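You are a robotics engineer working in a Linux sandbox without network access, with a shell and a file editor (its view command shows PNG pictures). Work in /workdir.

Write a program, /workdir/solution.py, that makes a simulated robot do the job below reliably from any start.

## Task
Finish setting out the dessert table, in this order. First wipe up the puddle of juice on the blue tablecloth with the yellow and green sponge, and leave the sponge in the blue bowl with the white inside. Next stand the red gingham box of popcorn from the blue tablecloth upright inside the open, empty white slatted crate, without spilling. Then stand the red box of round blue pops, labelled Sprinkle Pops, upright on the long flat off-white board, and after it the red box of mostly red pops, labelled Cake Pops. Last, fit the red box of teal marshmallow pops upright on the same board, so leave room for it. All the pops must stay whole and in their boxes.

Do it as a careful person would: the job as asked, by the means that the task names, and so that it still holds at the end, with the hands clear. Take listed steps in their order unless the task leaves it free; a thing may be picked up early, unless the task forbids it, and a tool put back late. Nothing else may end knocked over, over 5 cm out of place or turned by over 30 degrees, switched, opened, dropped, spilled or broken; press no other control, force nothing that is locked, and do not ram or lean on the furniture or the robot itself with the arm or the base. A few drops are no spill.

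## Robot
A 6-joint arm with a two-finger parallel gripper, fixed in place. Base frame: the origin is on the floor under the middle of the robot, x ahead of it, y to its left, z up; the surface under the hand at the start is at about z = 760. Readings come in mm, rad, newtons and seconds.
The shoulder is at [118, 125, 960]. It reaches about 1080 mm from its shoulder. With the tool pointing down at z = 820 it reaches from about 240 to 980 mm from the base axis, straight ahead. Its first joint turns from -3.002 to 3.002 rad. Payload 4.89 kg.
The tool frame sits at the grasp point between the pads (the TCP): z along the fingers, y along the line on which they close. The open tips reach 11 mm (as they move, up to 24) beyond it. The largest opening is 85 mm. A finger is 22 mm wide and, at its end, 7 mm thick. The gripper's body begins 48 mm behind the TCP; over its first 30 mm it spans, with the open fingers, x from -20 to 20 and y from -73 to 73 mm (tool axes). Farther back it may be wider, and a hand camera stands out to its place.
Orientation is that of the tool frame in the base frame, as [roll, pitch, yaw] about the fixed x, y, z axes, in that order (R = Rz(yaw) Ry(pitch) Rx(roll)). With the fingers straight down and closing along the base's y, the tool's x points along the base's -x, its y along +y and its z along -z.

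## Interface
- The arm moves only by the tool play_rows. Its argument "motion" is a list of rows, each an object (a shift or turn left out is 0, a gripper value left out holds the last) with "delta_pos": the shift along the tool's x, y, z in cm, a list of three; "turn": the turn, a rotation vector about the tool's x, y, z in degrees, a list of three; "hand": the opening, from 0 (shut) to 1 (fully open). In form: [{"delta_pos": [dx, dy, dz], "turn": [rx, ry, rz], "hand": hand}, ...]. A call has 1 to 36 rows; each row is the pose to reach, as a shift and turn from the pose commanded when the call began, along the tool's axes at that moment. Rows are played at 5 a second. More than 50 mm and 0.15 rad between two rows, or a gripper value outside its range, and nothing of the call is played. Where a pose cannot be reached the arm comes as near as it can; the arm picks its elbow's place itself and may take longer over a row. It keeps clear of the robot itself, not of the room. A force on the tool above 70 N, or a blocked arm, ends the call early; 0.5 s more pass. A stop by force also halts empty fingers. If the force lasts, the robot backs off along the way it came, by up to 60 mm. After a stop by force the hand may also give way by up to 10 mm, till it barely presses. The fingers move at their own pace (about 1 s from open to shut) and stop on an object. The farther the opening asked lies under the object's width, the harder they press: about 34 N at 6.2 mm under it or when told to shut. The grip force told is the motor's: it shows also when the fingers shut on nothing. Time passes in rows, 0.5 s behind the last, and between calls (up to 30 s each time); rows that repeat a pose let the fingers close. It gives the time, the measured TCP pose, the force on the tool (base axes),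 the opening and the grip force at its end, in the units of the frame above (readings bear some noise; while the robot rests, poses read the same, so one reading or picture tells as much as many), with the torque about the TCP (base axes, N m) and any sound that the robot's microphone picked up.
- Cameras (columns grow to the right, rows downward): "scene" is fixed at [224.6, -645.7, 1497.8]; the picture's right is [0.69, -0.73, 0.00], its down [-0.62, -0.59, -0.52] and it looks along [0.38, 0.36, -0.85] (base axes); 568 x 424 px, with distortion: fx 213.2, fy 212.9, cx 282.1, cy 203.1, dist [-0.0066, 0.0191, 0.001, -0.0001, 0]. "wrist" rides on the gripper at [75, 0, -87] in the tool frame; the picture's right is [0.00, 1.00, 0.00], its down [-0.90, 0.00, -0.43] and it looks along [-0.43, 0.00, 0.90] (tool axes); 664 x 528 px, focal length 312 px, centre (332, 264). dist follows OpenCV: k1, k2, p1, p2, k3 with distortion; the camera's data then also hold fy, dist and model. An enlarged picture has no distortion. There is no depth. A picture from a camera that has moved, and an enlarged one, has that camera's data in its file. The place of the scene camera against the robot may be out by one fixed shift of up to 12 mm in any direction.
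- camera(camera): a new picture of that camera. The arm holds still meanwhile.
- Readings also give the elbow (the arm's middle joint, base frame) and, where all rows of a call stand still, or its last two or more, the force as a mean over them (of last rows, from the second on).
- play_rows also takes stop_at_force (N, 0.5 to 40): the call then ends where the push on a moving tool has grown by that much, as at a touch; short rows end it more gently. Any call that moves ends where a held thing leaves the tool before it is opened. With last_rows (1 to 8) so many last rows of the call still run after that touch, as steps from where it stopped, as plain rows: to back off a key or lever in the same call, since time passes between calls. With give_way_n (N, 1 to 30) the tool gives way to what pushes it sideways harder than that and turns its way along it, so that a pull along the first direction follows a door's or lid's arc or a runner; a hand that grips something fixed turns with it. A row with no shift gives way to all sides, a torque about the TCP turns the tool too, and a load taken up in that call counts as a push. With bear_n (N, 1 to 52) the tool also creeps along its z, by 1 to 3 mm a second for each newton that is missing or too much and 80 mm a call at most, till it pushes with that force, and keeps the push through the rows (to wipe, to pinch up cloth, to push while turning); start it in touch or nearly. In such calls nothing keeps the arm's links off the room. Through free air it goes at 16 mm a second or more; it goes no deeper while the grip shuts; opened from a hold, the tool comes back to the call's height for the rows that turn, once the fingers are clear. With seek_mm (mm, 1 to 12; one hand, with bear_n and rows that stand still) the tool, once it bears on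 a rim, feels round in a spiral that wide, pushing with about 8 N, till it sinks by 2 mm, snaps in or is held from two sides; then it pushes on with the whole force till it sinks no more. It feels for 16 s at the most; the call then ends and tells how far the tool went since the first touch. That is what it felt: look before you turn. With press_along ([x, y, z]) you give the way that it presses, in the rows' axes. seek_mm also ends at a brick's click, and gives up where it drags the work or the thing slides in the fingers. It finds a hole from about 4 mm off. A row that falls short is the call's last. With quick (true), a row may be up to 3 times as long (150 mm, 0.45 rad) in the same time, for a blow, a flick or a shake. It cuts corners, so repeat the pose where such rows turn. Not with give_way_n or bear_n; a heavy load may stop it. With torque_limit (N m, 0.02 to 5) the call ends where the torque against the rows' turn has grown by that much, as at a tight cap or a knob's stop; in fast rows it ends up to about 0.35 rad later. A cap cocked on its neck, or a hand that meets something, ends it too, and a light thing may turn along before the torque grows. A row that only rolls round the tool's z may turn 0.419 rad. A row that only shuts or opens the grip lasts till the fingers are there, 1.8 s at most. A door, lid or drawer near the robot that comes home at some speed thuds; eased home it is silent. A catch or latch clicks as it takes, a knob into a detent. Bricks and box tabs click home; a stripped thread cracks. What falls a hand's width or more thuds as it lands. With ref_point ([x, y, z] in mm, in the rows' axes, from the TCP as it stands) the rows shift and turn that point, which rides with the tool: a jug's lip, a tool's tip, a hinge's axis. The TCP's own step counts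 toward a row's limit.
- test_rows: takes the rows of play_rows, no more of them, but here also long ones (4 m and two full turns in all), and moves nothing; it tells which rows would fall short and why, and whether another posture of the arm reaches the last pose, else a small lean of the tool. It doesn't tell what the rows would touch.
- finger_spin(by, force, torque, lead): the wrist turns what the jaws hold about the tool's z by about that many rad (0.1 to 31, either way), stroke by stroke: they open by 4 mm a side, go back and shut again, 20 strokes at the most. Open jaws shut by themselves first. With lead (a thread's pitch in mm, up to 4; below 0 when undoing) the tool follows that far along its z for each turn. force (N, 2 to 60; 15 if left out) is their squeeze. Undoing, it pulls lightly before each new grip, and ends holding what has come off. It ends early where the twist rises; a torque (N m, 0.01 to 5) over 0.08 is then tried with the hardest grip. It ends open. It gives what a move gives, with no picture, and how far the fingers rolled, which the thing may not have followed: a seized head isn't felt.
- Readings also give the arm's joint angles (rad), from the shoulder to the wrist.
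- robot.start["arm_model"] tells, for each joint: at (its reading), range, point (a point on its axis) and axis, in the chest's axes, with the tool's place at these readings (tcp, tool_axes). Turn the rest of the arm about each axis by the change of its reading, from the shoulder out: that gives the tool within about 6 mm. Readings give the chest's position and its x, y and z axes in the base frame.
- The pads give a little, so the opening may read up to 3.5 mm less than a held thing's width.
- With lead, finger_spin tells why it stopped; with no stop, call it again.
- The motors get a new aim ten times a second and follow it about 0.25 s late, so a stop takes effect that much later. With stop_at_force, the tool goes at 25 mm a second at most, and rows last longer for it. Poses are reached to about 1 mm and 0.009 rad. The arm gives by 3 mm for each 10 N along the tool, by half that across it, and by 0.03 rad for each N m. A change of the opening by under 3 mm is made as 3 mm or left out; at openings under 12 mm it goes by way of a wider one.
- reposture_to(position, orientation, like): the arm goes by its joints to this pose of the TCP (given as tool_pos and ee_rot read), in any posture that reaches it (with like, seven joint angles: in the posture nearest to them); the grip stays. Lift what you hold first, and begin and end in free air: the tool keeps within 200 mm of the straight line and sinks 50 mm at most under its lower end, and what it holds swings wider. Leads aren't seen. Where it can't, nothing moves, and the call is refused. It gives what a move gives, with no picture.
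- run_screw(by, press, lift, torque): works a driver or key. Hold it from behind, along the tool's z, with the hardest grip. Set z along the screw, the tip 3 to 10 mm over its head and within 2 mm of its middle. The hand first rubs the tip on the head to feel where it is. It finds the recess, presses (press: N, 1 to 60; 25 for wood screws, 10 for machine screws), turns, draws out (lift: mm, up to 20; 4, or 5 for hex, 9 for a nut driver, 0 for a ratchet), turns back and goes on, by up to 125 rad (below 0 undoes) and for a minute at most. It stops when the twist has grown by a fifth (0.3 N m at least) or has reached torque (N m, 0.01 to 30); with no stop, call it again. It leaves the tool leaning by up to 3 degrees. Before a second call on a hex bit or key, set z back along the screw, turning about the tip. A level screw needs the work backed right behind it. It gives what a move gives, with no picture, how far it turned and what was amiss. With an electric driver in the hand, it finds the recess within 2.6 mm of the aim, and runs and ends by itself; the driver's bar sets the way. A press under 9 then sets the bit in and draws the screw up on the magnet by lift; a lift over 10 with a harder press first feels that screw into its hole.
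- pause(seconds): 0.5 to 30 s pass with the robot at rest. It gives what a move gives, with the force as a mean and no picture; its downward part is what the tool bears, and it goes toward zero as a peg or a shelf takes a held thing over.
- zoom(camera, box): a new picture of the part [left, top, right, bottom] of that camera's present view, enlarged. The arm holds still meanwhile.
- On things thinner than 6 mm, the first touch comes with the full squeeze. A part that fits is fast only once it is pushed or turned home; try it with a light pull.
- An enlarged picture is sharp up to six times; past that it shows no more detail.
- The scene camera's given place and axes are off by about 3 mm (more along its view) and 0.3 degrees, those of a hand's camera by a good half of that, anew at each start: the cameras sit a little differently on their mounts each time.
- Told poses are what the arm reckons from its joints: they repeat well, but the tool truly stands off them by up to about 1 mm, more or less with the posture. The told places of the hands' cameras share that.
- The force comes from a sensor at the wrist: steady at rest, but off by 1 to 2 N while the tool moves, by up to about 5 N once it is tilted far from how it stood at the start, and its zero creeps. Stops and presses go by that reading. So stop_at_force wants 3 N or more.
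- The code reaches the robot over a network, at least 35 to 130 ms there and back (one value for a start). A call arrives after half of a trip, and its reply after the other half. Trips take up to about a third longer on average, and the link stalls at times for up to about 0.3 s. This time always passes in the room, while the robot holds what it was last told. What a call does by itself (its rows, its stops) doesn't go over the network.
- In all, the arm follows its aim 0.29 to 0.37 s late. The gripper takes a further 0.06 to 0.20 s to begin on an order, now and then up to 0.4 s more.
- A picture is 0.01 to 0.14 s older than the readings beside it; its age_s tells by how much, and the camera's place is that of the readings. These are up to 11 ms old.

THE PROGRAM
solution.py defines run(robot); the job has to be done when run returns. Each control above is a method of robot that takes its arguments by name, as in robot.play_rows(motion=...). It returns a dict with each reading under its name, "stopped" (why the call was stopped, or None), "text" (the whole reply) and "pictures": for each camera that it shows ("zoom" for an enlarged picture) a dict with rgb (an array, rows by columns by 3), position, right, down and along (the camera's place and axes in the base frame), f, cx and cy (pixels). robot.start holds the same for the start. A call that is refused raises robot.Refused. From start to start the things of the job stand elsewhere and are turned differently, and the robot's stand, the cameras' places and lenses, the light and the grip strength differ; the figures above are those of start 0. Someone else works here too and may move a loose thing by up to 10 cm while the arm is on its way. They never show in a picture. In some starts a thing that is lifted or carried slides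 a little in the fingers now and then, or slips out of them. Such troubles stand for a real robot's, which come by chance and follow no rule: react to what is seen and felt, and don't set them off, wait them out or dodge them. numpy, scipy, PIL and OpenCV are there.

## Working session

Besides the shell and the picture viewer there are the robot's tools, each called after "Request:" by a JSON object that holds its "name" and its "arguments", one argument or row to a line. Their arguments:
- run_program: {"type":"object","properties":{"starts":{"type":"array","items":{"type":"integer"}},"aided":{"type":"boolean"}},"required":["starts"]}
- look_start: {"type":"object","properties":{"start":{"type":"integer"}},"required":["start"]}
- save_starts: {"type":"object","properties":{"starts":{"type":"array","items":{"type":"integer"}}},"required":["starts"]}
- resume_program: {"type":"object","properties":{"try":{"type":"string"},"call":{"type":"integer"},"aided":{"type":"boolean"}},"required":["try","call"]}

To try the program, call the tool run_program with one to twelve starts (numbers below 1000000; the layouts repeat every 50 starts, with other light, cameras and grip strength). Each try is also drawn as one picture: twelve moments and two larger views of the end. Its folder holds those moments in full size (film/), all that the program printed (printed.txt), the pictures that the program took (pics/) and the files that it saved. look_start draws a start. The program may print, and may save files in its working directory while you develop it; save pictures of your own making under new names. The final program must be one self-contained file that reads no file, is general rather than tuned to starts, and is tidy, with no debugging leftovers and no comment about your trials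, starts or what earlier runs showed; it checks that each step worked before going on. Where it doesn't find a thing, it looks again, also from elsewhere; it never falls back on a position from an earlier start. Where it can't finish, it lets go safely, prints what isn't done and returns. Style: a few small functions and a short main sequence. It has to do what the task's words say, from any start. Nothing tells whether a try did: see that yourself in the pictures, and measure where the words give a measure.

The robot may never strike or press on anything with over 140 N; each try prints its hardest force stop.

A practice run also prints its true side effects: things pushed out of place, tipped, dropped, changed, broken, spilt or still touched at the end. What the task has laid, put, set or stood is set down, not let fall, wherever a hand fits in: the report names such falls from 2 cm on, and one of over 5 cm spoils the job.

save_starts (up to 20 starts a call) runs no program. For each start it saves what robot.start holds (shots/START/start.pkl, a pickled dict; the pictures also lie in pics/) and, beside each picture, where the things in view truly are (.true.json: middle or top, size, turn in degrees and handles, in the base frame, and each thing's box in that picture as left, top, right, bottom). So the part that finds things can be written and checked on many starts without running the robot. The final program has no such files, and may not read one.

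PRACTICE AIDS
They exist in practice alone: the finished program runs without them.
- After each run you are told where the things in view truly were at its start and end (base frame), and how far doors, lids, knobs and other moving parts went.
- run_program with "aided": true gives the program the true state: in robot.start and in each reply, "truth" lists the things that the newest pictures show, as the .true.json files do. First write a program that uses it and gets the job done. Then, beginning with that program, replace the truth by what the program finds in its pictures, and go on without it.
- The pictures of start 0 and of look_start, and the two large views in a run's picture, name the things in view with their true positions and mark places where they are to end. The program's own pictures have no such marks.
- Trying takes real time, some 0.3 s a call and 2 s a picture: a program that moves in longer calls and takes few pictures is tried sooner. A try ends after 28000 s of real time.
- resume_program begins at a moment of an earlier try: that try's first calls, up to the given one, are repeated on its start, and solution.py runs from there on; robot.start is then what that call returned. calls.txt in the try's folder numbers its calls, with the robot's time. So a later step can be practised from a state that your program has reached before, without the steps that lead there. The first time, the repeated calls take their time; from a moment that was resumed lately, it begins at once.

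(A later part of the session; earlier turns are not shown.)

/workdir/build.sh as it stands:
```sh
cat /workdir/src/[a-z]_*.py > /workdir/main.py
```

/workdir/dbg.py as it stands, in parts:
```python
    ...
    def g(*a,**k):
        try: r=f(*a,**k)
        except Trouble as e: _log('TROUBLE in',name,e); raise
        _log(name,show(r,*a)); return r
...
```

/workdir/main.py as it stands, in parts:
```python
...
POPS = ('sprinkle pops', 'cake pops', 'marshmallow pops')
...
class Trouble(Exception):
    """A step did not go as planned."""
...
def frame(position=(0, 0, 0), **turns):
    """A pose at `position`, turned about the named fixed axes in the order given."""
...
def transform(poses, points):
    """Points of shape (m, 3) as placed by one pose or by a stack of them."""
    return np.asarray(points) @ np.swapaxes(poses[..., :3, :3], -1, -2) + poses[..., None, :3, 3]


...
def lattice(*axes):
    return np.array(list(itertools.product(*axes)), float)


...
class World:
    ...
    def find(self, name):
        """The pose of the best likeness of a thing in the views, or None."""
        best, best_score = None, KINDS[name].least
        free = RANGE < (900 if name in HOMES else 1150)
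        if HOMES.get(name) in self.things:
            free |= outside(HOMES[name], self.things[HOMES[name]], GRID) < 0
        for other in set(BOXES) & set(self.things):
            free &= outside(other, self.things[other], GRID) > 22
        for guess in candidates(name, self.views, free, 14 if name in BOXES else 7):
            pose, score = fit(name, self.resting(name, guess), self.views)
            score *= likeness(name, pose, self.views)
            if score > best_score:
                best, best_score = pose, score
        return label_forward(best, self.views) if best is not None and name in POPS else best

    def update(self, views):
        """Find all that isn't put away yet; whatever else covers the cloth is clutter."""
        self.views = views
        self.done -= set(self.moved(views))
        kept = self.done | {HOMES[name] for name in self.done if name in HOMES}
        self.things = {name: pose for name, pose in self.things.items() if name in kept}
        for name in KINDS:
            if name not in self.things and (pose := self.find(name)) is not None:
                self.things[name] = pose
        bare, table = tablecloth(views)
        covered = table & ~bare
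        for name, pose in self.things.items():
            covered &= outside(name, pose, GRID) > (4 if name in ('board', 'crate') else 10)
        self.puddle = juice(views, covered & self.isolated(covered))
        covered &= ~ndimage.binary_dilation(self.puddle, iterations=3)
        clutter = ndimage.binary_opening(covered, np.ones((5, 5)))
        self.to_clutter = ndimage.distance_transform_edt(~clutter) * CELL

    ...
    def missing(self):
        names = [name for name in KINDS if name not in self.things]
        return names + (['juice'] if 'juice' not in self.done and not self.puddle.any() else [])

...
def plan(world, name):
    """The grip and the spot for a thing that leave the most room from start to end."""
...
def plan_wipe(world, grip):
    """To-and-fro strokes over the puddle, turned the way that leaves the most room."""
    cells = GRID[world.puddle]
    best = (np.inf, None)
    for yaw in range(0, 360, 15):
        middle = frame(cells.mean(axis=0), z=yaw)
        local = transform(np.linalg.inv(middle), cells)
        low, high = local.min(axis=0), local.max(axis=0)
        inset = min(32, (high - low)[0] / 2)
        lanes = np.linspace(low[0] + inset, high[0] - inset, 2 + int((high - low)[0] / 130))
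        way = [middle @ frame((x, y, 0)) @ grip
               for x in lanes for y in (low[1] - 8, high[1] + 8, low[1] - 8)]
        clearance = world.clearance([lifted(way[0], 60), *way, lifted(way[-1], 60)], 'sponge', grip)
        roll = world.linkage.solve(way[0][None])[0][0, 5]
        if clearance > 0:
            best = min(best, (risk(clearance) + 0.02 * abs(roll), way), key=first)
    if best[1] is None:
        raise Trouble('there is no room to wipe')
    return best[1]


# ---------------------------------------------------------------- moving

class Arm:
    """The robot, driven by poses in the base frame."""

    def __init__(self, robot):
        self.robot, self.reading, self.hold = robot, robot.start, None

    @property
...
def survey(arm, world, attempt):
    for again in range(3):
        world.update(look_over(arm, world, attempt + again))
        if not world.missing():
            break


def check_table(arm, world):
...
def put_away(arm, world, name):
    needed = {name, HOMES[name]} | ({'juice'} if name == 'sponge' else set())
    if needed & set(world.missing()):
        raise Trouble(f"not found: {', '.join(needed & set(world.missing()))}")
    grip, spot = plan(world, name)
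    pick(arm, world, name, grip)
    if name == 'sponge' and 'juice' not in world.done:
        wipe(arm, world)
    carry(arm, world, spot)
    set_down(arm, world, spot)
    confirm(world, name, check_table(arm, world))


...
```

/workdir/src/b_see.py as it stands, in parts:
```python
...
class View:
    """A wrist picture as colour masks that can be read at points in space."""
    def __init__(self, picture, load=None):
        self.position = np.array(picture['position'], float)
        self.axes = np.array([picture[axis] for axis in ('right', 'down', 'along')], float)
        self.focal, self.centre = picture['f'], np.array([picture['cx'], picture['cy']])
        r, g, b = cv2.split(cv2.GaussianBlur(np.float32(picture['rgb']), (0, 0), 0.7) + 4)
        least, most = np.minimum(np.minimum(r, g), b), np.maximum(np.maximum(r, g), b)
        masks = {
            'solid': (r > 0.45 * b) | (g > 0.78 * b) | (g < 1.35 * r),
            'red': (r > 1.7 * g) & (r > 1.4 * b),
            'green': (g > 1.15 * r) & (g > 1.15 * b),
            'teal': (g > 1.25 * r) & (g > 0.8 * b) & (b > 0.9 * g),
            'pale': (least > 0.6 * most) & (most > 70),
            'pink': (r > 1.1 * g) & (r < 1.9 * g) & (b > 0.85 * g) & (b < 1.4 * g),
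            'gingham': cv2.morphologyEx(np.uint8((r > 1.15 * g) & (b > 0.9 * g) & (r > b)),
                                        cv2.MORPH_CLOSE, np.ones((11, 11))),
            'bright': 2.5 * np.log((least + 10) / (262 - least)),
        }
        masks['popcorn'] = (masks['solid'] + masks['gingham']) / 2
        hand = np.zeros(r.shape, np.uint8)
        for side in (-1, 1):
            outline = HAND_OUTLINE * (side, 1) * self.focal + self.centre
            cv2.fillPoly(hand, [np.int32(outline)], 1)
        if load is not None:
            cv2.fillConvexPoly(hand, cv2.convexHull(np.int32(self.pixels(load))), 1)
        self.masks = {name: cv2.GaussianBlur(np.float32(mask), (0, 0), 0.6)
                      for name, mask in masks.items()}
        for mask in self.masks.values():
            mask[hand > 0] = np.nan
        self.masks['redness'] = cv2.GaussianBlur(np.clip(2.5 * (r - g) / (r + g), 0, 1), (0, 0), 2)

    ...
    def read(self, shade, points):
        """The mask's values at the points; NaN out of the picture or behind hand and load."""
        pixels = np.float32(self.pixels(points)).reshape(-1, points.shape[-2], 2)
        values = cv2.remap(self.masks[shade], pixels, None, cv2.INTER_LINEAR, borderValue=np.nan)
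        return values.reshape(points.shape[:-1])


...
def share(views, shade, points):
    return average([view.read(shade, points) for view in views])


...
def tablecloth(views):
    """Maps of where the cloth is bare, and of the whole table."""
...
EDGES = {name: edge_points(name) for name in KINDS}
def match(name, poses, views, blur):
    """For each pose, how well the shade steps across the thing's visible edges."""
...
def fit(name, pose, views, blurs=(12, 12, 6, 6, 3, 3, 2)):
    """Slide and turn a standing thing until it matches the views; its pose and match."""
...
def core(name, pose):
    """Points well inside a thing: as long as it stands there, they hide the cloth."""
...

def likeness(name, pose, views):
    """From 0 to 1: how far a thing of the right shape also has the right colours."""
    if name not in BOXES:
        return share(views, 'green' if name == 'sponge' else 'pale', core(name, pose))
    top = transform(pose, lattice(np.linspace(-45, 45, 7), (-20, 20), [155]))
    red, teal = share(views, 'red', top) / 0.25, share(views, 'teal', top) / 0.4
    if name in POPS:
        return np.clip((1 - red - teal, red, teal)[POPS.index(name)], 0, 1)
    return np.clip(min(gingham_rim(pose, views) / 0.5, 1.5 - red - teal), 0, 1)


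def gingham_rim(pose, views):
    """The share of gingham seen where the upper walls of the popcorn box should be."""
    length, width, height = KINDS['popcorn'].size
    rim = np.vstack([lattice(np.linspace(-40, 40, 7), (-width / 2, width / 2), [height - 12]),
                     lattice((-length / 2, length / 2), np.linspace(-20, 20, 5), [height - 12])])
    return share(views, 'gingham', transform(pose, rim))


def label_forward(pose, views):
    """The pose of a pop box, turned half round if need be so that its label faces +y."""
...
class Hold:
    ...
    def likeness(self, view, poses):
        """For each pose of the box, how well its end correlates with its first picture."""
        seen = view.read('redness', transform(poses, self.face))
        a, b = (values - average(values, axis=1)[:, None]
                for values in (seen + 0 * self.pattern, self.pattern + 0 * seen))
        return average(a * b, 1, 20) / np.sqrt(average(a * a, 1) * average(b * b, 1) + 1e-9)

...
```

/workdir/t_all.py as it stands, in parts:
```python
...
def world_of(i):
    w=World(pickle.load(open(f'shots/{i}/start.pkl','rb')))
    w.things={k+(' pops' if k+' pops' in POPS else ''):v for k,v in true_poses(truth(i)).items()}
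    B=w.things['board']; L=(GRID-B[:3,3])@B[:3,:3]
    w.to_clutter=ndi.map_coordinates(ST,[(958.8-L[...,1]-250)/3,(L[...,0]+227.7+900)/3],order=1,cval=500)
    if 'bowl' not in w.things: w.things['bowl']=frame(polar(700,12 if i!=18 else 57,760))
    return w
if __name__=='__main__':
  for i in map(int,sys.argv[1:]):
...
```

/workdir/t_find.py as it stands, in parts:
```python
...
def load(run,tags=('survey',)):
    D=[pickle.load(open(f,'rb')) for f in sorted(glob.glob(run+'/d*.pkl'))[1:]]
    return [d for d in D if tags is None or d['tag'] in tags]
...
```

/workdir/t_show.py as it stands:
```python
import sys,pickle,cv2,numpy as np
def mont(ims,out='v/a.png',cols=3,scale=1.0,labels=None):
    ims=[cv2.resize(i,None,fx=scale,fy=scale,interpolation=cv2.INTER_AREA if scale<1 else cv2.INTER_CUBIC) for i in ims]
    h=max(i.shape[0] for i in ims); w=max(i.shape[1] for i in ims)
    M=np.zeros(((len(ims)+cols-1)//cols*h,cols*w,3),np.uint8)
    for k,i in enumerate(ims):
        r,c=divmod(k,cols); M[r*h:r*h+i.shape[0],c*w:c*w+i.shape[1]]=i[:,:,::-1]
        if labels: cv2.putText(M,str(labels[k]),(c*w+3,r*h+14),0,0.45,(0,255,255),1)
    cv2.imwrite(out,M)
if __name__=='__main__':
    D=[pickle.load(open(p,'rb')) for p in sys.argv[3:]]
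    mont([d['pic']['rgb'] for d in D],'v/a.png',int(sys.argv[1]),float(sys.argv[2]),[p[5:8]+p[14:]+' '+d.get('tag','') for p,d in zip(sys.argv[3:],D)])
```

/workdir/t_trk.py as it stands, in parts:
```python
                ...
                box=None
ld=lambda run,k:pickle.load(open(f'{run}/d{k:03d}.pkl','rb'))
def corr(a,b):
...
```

```bash
cd /workdir; grep -n -B12 -m1 TROUBLE runs/018_start100/log.txt | cut -c1-160; grep -E "^(plan|update|confirm)" runs/018_start104/log.txt | head -12 | cut -c1-240;  awk '/plan sprink/{f=1} f' runs/018_start104/log.txt | grep -v -E "moved $" | cut -c1-150 | head -42
```

```text
75-withdraw done t=140
76-set_down done t=140
77-  look 26
78-moved 
79-confirm sponge(781 236 768 -30.0) 0.44
80-plan popcorn lean 45 x -31 spot (578 -830 766 -66.2) access 20 29
81-travel done t=159
82-  look 27
83-moved 
84-sight popcorn(44 -458 760 130.6) close (49 -456 760 124.1) 0.33
85-  look 28
86-moved 
87:TROUBLE in sight the popcorn is no longer where it was
update bowl(719 28 760 0.0) crat(614 -863 760 23.2) boar(878 -550 760 44.9) spon(414 -239 760 124.1) mars(438 -439 760 45.1) spri(651 -440 760 45.0) popc(289 -344 760 56.6) puddle 8032
update bowl(719 28 760 0.0) crat(614 -865 760 23.3) boar(875 -552 760 45.3) spon(415 -240 760 124.7) mars(438 -438 760 45.8) spri(651 -438 760 46.1) popc(290 -343 760 56.2) puddle 7856
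update bowl(719 27 760 0.0) crat(614 -865 760 23.4) boar(875 -553 760 45.0) spon(415 -239 760 123.6) mars(438 -439 760 44.9) spri(651 -439 760 45.4) popc(290 -343 760 56.2) puddle 7904
plan sponge lean 0 x 0 spot (719 27 768 -30.0) access 31 29
confirm sponge(720 30 768 -29.2) 0.53
plan popcorn lean 35 x 31 spot (531 -900 766 113.4) access 77 30
confirm popcorn(531 -900 766 113.4) 0.44
plan sprinkle pops lean 50 x -32 spot (959 -469 769 -45.0) access 36 48
confirm sprinkle pops(958 -470 769 -45.0) 0.67
update bowl(719 27 760 0.0) crat(614 -865 760 23.4) boar(875 -553 760 45.0) spon(720 30 768 -29.2) popc(531 -900 766 113.4) spri(958 -470 769 -45.0) mars(438 -440 760 46.0) puddle 0
update bowl(719 27 760 0.0) crat(614 -865 760 23.4) boar(875 -553 760 45.0) spon(720 30 768 -29.2) popc(531 -900 766 113.4) spri(958 -470 769 -45.0) mars(438 -439 760 45.6) puddle 0
update bowl(719 27 760 0.0) crat(614 -865 760 23.4) boar(875 -553 760 45.0) spon(720 30 768 -29.2) popc(531 -900 766 113.4) spri(958 -470 769 -45.0) mars(438 -440 760 45.1) puddle 0
plan sprinkle pops lean 50 x -32 spot (959 -469 769 -45.0) access 36 48
travel done t=307
  look 54
sight sprinkle pops(651 -439 760 46.5) close (655 -438 760 44.7) 0.70
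  look 55
sight sprinkle pops(652 -438 760 46.5) close (655 -438 760 45.4) 0.81
  look 56
sight sprinkle pops(654 -436 760 46.5) close (654 -437 760 45.4) 0.83
   play 14 None {'stop_at_force': 7} [ 631.8 -459.2  856.4] F [-1.9 -0.3 -0.1] w 85.2 0.1 
   play 1 67.0 {} [ 631.6 -459.3  856.9] F [-2.2 -0.3 -0.1] w 69.1 8.1 
   play 1 63.95 {} [ 631.4 -459.3  857.1] F [-1.6 -0.2  0.1] w 68.5 17.3 
   play 1 60.9 {} [ 631.1 -459.4  857.2] F [-2.4 -0.2  0.6] w 67.9 27.0 
  look 57
pick done t=320
   play 18 None {'stop_at_force': 7} [ 739.2 -464.3  885.8] F [-2.2 -0.3 -2. ] w 67.9 27.1 
  look 58
follow 1 x-0.0 z0.5 tilt -0.0 like 0.93
   play 13 None {'stop_at_force': 7} [ 829.6 -466.7  885.8] F [-1.6 -0.2 -2.7] w 67.9 26.8 
  look 59
follow 1 x0.0 z0.0 tilt 0.7 like 0.98
   play 14 None {'stop_at_force': 7} [ 890.8 -465.   887.9] F [-1.1 -0.2 -2.9] w 67.9 27.4 
  look 60
follow 1 x0.0 z-0.5 tilt 0.7 like 0.95
   play 17 None {'stop_at_force': 7} [ 919.8 -458.7  887.7] F [-0.5 -0.2 -3.6] w 67.9 27.2 
  look 61
follow 1 x0.0 z-0.5 tilt 0.7 like 0.96
   play 16 None {'stop_at_force': 7} [ 931.3 -454.   887.5] F [ 0.3  0.1 -3.7] w 67.9 26.7 
  look 62
follow 1 x0.0 z-0.5 tilt 1.1 like 0.96
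   play 17 None {'stop_at_force': 7} [ 935.7 -446.3  888.5] F [ 0.5  0.3 -4.2] w 67.9 26.9 
  look 63
follow 1 x0.0 z0.0 tilt 1.1 like 0.96
carry done t=350
   play 5 None {'stop_at_force': 4.5} [ 937.5 -447.6  881.7] F [ 0.6  0.5 -4.2] w 67.9 26.9 
   play 16 None {'stop_at_force': 4.5} [ 939.4 -447.6  868.2] F [ 0.4  0.7 -4.3] w 67.9 27.0 
  look 64
follow 1 x-0.5 z-1.3 tilt 1.2 like 0.97
   play 5 None {'stop_at_force': 4.5} [ 937.3 -447.4  867.5] F [ 1.2  0.  -3. ] w 67.9 26.4 
   play 9 None {'stop_at_force': 4.5} [ 937.1 -447.8  866.4] F [ 0.8  0.4 -2.1] w 67.9 27.3 stopped in row 7: the force on the tool changed by as much
  look 65
follow 1 x-0.4 z-0.2 tilt 0.8 like 0.97
   play 1 85.0 {} [ 937.1 -447.7  866. ] F [ 0.6  0.4 -1.4] w 85.2 0.1 
```

```bash
cd /workdir; ls runs/018_start104/film; python t_show.py 3 0.8 runs/018_start104/d00[3478].pkl runs/018_start104/d03[6].pkl runs/018_start104/d05[3].pkl
```

```text
00_0s.png
01_60s.png
02_120s.png
03_196s.png
04_282s.png
05_393s.png
06_619s.png
07_863s.png
08_1135s.png
09_1331s.png
10_1558s.png
11_1765s.png
```

View /workdir/v/a.png

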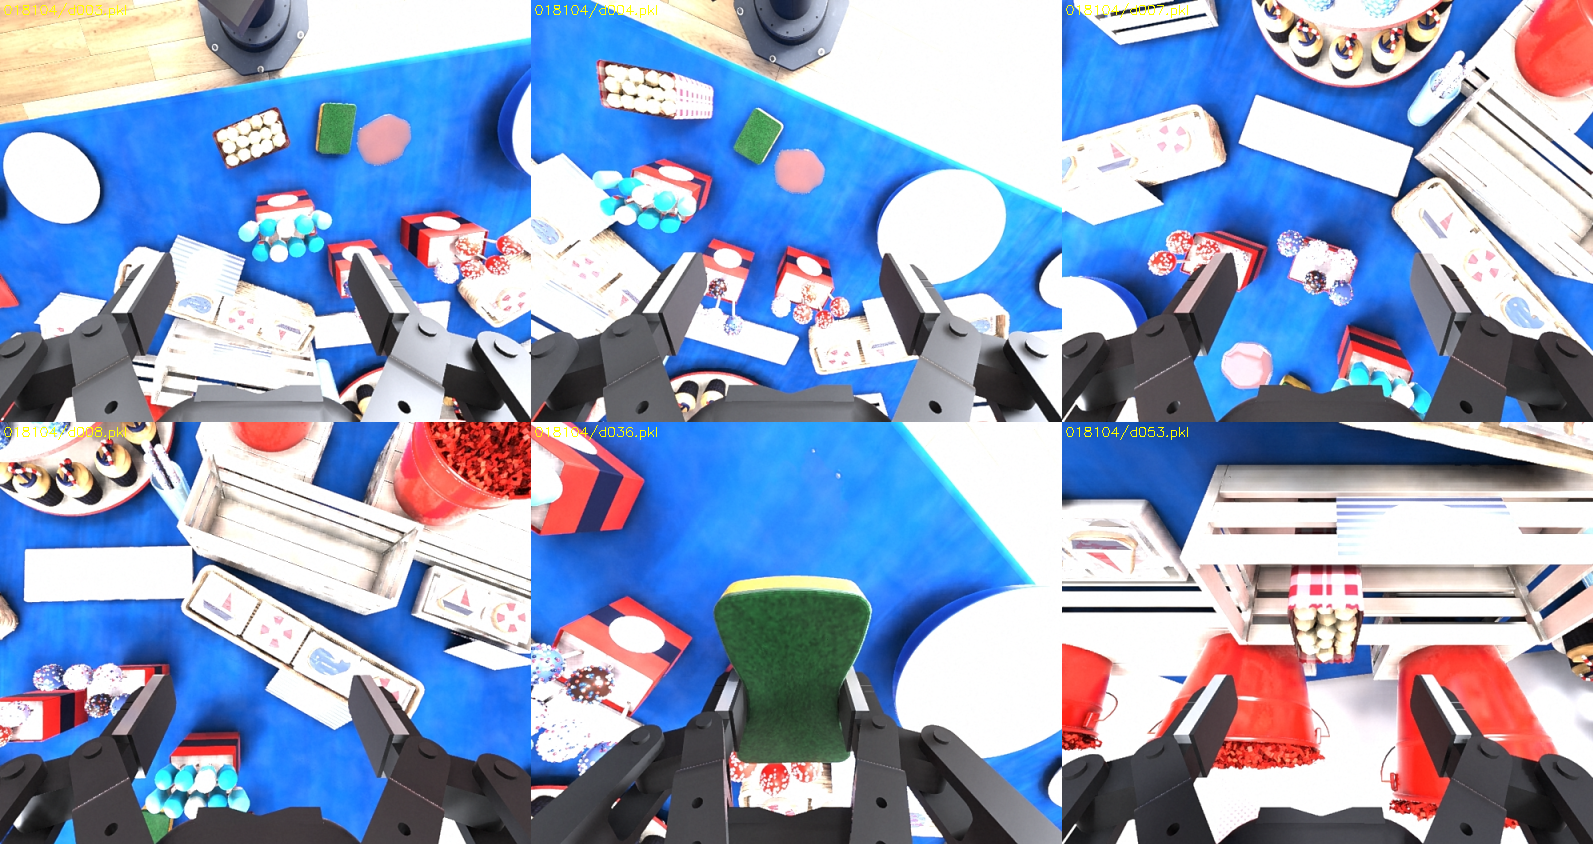

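```bash
cd /workdir; cat > t_light.py <<'E'
import pickle,glob,numpy as np,cv2,sys
R=[]
for f in glob.glob('shots/*/start.pkl'):
    i=int(f.split('/')[1]); im=pickle.load(open(f,'rb'))['pictures']['wrist']['rgb'].astype(float); r,g,b=im.transpose(2,0,1)
    c=(b>1.8*r)&(b>1.2*g)&(b>40); wh=(im.min(2)>0.6*im.max(2))&(im.max(2)>100)&(im.max(2)<245)
    hf=im[...,1]-cv2.GaussianBlur(im[...,1],(0,0),1.5)
    R.append((i,*np.median(im[c],0),(im.min(2)>250).mean()*100,100*np.median(r[wh]/g[wh]),100*np.median(b[wh]/g[wh]),10*np.median(abs(hf[c]))))
R=np.array(R); np.set_printoptions(suppress=True,linewidth=200)
print('n',len(R),'cols: start cloth r g b, sat%, white r/g b/g, noise')
for k in (2,3,4,5,6,7):
    o=np.argsort(R[:,k]); print(k,np.percentile(R[:,k],[10,50,90]).round(),[tuple(R[j].round().astype(int).tolist()) for j in (o[0],o[1],o[-2],o[-1])])
for run in ('018_start104','018_start100','015_start105'):
    im=cv2.imread(sorted(glob.glob(f'runs/{run}/pics/*wrist.png'))[0])[...,::-1].astype(float); r,g,b=im.transpose(2,0,1); c=(b>1.8*r)&(b>1.2*g)&(b>40); print(run,np.median(im[c],0),(im.min(2)>250).mean()*100)
E
python t_light.py
```

```text
n 50 cols: start cloth r g b, sat%, white r/g b/g, noise
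2 [66. 76. 88.] [(26, 15, 60, 122, 0, 107, 92, 12), (27, 15, 64, 129, 0, 101, 97, 14), (34, 28, 96, 181, 10, 109, 96, 14), (0, 32, 110, 209, 17, 103, 99, 10)]
3 [132. 148. 169.] [(26, 15, 60, 122, 0, 107, 92, 12), (27, 15, 64, 129, 0, 101, 97, 14), (31, 27, 92, 186, 14, 110, 102, 8), (0, 32, 110, 209, 17, 103, 99, 10)]
4 [0. 1. 6.] [(33, 19, 73, 143, 0, 105, 88, 14), (9, 18, 73, 140, 0, 105, 89, 7), (31, 27, 92, 186, 14, 110, 102, 8), (0, 32, 110, 209, 17, 103, 99, 10)]
5 [104. 106. 111.] [(47, 18, 72, 149, 0, 100, 100, 11), (20, 19, 80, 155, 0, 101, 97, 9), (25, 27, 79, 144, 2, 117, 93, 15), (39, 31, 90, 152, 1, 119, 89, 8)]
6 [89. 94. 97.] [(32, 19, 70, 137, 0, 109, 86, 17), (7, 20, 78, 157, 2, 109, 87, 15), (47, 18, 72, 149, 0, 100, 100, 11), (31, 27, 92, 186, 14, 110, 102, 8)]
7 [ 7. 11. 15.] [(49, 21, 81, 154, 3, 107, 94, 6), (6, 21, 69, 135, 0, 113, 94, 6), (41, 19, 71, 147, 1, 105, 96, 18), (10, 20, 73, 138, 0, 103, 90, 18)]
018_start104 [ 44. 134. 254.] 27.648948064987223
018_start100 [ 18.  71. 136.] 0.0019966228550565897
015_start105 [ 21.  76. 155.] 2.323783771449434
```

Request:
{"name": "save_starts", "arguments": {
  "starts": [200,201,202,203,204,205,206,207,208,209,210,211,212,213,214,215,216,217,218,219]
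}}

```text
shots/200: start.pkl, pics/000_scene.true.json, pics/000_wrist.true.json
shots/201: start.pkl, pics/000_scene.true.json, pics/000_wrist.true.json
shots/202: start.pkl, pics/000_scene.true.json, pics/000_wrist.true.json
shots/203: start.pkl, pics/000_scene.true.json, pics/000_wrist.true.json
shots/204: start.pkl, pics/000_scene.true.json, pics/000_wrist.true.json
shots/205: start.pkl, pics/000_scene.true.json, pics/000_wrist.true.json
shots/206: start.pkl, pics/000_scene.true.json, pics/000_wrist.true.json
shots/207: start.pkl, pics/000_scene.true.json, pics/000_wrist.true.json
shots/208: start.pkl, pics/000_scene.true.json, pics/000_wrist.true.json
shots/209: start.pkl, pics/000_scene.true.json, pics/000_wrist.true.json
shots/210: start.pkl, pics/000_scene.true.json, pics/000_wrist.true.json
shots/211: start.pkl, pics/000_scene.true.json, pics/000_wrist.true.json
shots/212: start.pkl, pics/000_scene.true.json, pics/000_wrist.true.json
shots/213: start.pkl, pics/000_scene.true.json, pics/000_wrist.true.json
shots/214: start.pkl, pics/000_scene.true.json, pics/000_wrist.true.json
shots/215: start.pkl, pics/000_scene.true.json, pics/000_wrist.true.json
shots/216: start.pkl, pics/000_scene.true.json, pics/000_wrist.true.json
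shots/217: start.pkl, pics/000_scene.true.json, pics/000_wrist.true.json
shots/218: start.pkl, pics/000_scene.true.json, pics/000_wrist.true.json
shots/219: start.pkl, pics/000_scene.true.json, pics/000_wrist.true.json
```

```bash
cd /workdir; python - <<'E'
p='src/b_see.py'; s=open(p).read()
s=s.replace("'red': (r > 1.7 * g) & (r > 1.4 * b),","'red': (r > np.minimum(1.7 * g, g + 80)) & (r > 1.4 * b),")
old=s[s.index("def likeness(name, pose, views):"):s.index("def gingham_rim")]
new='''def likeness(name, pose, views):
    """From 0 to 1: how far a thing of the right shape also has the right colours."""
    if name in POPS:
        return 1
    if name == 'popcorn':
        return min(1, gingham_rim(pose, views) / 0.5)
    return share(views, 'green' if name == 'sponge' else 'pale', core(name, pose))


def flavour(name, pose, views):
    """How well the pops over a box suit a name: the cake pops are red, the marshmallows teal."""
    top = transform(pose, lattice(np.linspace(-45, 45, 7), (-20, 20), [155]))
    red, teal = share(views, 'red', top), share(views, 'teal', top)
    return (0.15 - red - teal, red, teal)[POPS.index(name)]


'''
s=s.replace(old,new)
open(p,'w').write(s)
p='src/c_plan.py'; s=open(p).read()
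s=s.replace("        return label_forward(best, self.views) if best is not None and name in POPS else best\n",'''        return best

    def name_pops(self):
        """The pop boxes are alike in shape: share out their names by the pops' colours."""
        names = [name for name in POPS if name not in self.done]
        poses = [self.things.pop(name) for name in names if name in self.things]
        order = max(itertools.permutations(names, len(poses)), key=lambda order: sum(
            flavour(name, pose, self.views) for name, pose in zip(order, poses)))
        for name, pose in zip(order, poses):
            self.things[name] = label_forward(fit(name, pose, self.views)[0], self.views)
''')
s=s.replace("        bare, table = tablecloth(views)\n        covered","        self.name_pops()\n        bare, table = tablecloth(views)\n        covered")
open(p,'w').write(s)
p='src/d_act.py'; s=open(p).read()
s=s.replace('''        if not world.missing():
            break
''','''        if not world.missing():
            return
    raise Trouble(f"not found: {', '.join(world.missing())}")
''')
old=s[s.index("    needed = {name"):s.index("    grip, spot = plan(world, name)")]
s=s.replace(old,"")
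open(p,'w').write(s)
E
sh build.sh; cat > t_pop.py <<'E'
from t_all import *
import main,re
ld=lambda run,k:pickle.load(open(f'{run}/d{k:03d}.pkl','rb'))
def sights(pat):
    for run in sorted(glob.glob(pat)):
        k=0; last={}; L=open(run+'/log.txt').read().split('\n'); picked=set(); sv=None
        for l in L:
            if l.startswith('  look'): k=int(l.split()[1])
            if l.startswith('update'): sv=list(range(k-8,k+1))
            m=re.match(r'plan (.*?) lean',l)
            if m: name=m[1]; ks=[]
            if l.startswith(('sight','TROUBLE in sight')): ks.append(k)
            if l.startswith(('pick done','TROUBLE in pick')) and name not in picked:
                yield run,name,sv,ks
                if l.startswith('pick done'): picked.add(name)
if __name__=='__main__':
  full=main.EDGES['popcorn']; keep=full[3][:,2]<0.5
  for run,n,sv,ks in sights('runs/01[568]_start*'):
    if n!='popcorn': continue
    T=world_of(int(run.split('start')[1])%50).things[n]; V=[View(ld(run,k)['pic']) for k in sv]; C=[View(ld(run,k)['pic']) for k in ks]; s=run[5:]
    for E in (full,[c[keep] for c in full]):
        main.EDGES['popcorn']=E; p,q=fit(n,T@frame((5,-4,0),z=3),V); s+=' || %.2f %s'%(q,err(n,p,T))
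        for j in (1,len(C)): c,q=fit(n,p,C[:j]); s+=' %.2f %s'%(q,err(n,c,T))
    print(s.replace(', ',','))
E
python t_pop.py
```

```text
015_start105 || 0.44 [-1.2,-0.5,-0.2] 0.43 [0.2,-2.8,-1.3] 0.46 [5.6,-3.4,-2.0] || 0.49 [-1.9,0.2,-0.2] 0.62 [1.8,-3.5,-2.0] 0.68 [4.8,-2.9,-1.3]
016_start100 || 0.39 [0.1,1.5,1.2] 0.34 [-1.7,-3.6,-4.2] 0.37 [0.8,-5.2,-6.7] || 0.53 [0.8,0.8,-0.6] 0.53 [-1.5,0.3,0.1] 0.59 [0.7,5.3,6.2]
016_start103 || 0.41 [-1.2,0.9,-1.0] 0.43 [2.4,-3.1,-2.0] 0.46 [4.0,-2.0,-1.0] || 0.44 [0.4,-1.9,-1.3] 0.62 [1.1,0.1,1.9] 0.68 [3.1,-2.3,-1.7]
016_start106 || 0.18 [2.5,1.1,3.0] 0.47 [-0.1,2.9,0.1] 0.50 [-0.4,2.9,0.5] || 0.20 [2.6,1.0,4.1] 0.57 [-0.5,3.1,1.2] 0.61 [0.8,3.8,1.2]
016_start27 || 0.35 [-1.9,-1.8,-1.7] 0.54 [-0.8,0.2,0.5] 0.57 [-2.2,0.1,0.5] || 0.40 [-1.6,-2.1,-1.7] 0.67 [-1.2,0.9,-0.6] 0.78 [-1.2,0.9,-0.6]
016_start68 || 0.44 [0.8,0.8,-1.3] 0.56 [-0.2,-0.2,0.8] 0.52 [-3.8,-0.2,0.1] || 0.62 [2.8,-0.3,-2.4] 0.63 [-0.3,1.6,-1.7] 0.63 [-2.9,-5.3,7.3]
018_start100 || 0.39 [0.7,2.1,1.2] 0.33 [-1.2,-3.5,-4.2] 0.37 [-4.9,-10.8,-12.5] || 0.51 [0.8,1.5,0.1] 0.54 [-1.4,0.5,0.5] 0.61 [-1.6,-0.1,0.5]
018_start100 || 0.40 [-0.8,0.8,-1.0] 0.32 [-0.3,-4.7,-5.6] 0.39 [0.2,-5.3,-6.4] || 0.50 [-0.8,0.8,-1.3] 0.54 [-1.6,1.2,1.2] 0.64 [-1.0,0.5,0.5]
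018_start104 || 0.36 [-0.9,-0.8,-0.6] 0.50 [-0.2,2.9,-1.3] 0.53 [-0.5,2.2,0.1] || 0.32 [1.0,0.8,-3.1] 0.49 [0.2,2.1,-0.2] 0.55 [0.1,2.2,-0.2]
```

```bash
cd /workdir; ls; wc -l src/*.py; cat build.sh dev.sh; cat src/a_head.py
```

```text
__pycache__
base.py
build.sh
dbg.py
dev.sh
exp1.py
kin.py
main.py
pics
plan.py
runs
shots
solution.py
src
start0
static.npy
t_all.py
t_cache.py
t_cal.py
t_cal2.py
t_crate.py
t_dbg.py
t_face.py
t_find.py
t_hold.py
t_id.py
t_light.py
t_list.py
t_mont.py
t_near.py
t_near2.py
t_ortho.py
t_plan.py
t_pop.py
t_prof.py
t_rim.py
t_rng.py
t_show.py
t_sp.py
t_top.py
t_trk.py
t_world.py
tl.py
v
  132 src/a_head.py
  293 src/b_see.py
  384 src/c_plan.py
  289 src/d_act.py
 1098 total
cat /workdir/src/[a-z]_*.py > /workdir/main.py
sh /workdir/build.sh; cat /workdir/main.py /workdir/dbg.py > /workdir/solution.py
"""Set out the dessert table: wipe up the juice, then put away the popcorn and the pops.

Everything is found with the wrist camera, by fitting the things' known shapes to its
pictures. Lengths are in mm and angles in degrees. A pose is a 4 x 4 matrix in the base
frame; a thing's origin is the middle of its underside, with x along its length.
"""
import copy
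import functools
import itertools
from collections import namedtuple

import cv2
import numpy as np
from scipy import ndimage

TABLE = 760.0
BASE = np.array([60.0, 0.0, 960.0])
OPEN = 85.0

# shade: the colour mask in which a thing's edges show; least: the match that it takes to
# count as found; floor: the height at which it carries another thing; heads: the middles of
# its pops, with the label facing +y.
Kind = namedtuple('Kind', 'size shade least floor heads', defaults=(0, ()))
KINDS = {
    'bowl': Kind((248, 248, 100), 'solid', 0.36, floor=8),
    'crate': Kind((395, 154, 133), 'bright', 0.3, floor=6),
    'board': Kind((370, 116, 9), 'solid', 0.26, floor=9),
    'sponge': Kind((90, 60, 32), 'green', 0.3),
    'marshmallow pops': Kind((110, 68, 112), 'red', 0.22, heads=(
        (-67, 20, 155), (-32, 19, 145), (-2, 20, 157), (32, 20, 156), (67, 19, 145),
        (-52, -23, 158), (-19, -24, 163), (17, -22, 158), (50, -21, 151))),
    'cake pops': Kind((110, 68, 112), 'red', 0.2, heads=(
        (6, 20, 133), (69, 20, 149), (-42, -22, 152), (6, -21, 151), (54, -21, 151))),
    'sprinkle pops': Kind((105, 68, 112), 'red', 0.2, heads=(
        (-34, 23, 153), (11, 21, 142), (-19, -29, 172), (23, -28, 173), (66, -28, 178))),
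    'popcorn': Kind((106, 61, 163), 'popcorn', 0.13),
}
POPS = ('sprinkle pops', 'cake pops', 'marshmallow pops')
BOXES = ('popcorn',) + POPS
HOMES = {'sponge': 'bowl', 'popcorn': 'crate', **dict.fromkeys(POPS, 'board')}
HEAD_RADIUS = 18
STRIPE = (39, 75)
CRATE_WALL = 10
CLUTTER_HEIGHT = 80

CELL = 4.0
GRID = np.stack(np.meshgrid(np.arange(-300, 1300, CELL), np.arange(-1200, 1200, CELL), [TABLE],
                            indexing='ij'), -1)[:, :, 0]
RANGE = np.linalg.norm((GRID - BASE)[..., :2], axis=-1)


class Trouble(Exception):
    """A step did not go as planned."""


# ---------------------------------------------------------------- geometry

def rotation(vector):
    return cv2.Rodrigues(np.radians(vector))[0]


def frame(position=(0, 0, 0), **turns):
    """A pose at `position`, turned about the named fixed axes in the order given."""
    pose = np.eye(4)
    for axis, angle in turns.items():
        pose[:3, :3] = rotation([float(angle) * (axis == name) for name in 'xyz']) @ pose[:3, :3]
    pose[:3, 3] = position
    return pose


def tool(position, heading, lean=0.0):
    """A tool pose with the fingers down, leaning towards `heading`; the camera trails."""
    return frame(position, y=180 - lean, z=heading)


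def polar(radius, azimuth, z):
    angle = np.radians(azimuth)
    return np.array([BASE[0] + radius * np.cos(angle), BASE[1] + radius * np.sin(angle), z])


def bearing(vector):
    return np.degrees(np.arctan2(vector[1], vector[0]))


def lifted(pose, rise):
    return frame((0, 0, rise)) @ pose


def backed(pose, distance):
    return pose @ frame((0, 0, -distance))


def transform(poses, points):
    """Points of shape (m, 3) as placed by one pose or by a stack of them."""
    return np.asarray(points) @ np.swapaxes(poses[..., :3, :3], -1, -2) + poses[..., None, :3, 3]


def turn_between(a, b):
    return np.degrees(cv2.Rodrigues(a[:3, :3].T @ b[:3, :3])[0].ravel())


def gap(a, b):
    """How far two poses lie apart, a degree counting as 6 mm."""
    return max(np.linalg.norm(a[:3, 3] - b[:3, 3]), 6 * np.linalg.norm(turn_between(a, b)))


def blend(a, b, share):
    pose = frame(a[:3, 3] + share * (b[:3, 3] - a[:3, 3]))
    pose[:3, :3] = a[:3, :3] @ rotation(share * turn_between(a, b))
    return pose


def subdivide(way, step):
    poses = [way[0]]
    for a, b in zip(way, way[1:]):
        count = int(np.ceil(gap(a, b) / step - 1e-6))
        poses += [b if k == count else blend(a, b, k / count) for k in range(1, count + 1)]
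    return poses


def lattice(*axes):
    return np.array(list(itertools.product(*axes)), float)


def offsets(shifts, angles, axis):
    """A stack of poses: every shift with every turn about one axis."""
    turns = np.array([frame(**{axis: angle}) for angle in angles])
    poses = np.tile(turns, (len(shifts), 1, 1))
    poses[:, :3, 3] = np.repeat(shifts, len(turns), axis=0)
    return poses
```

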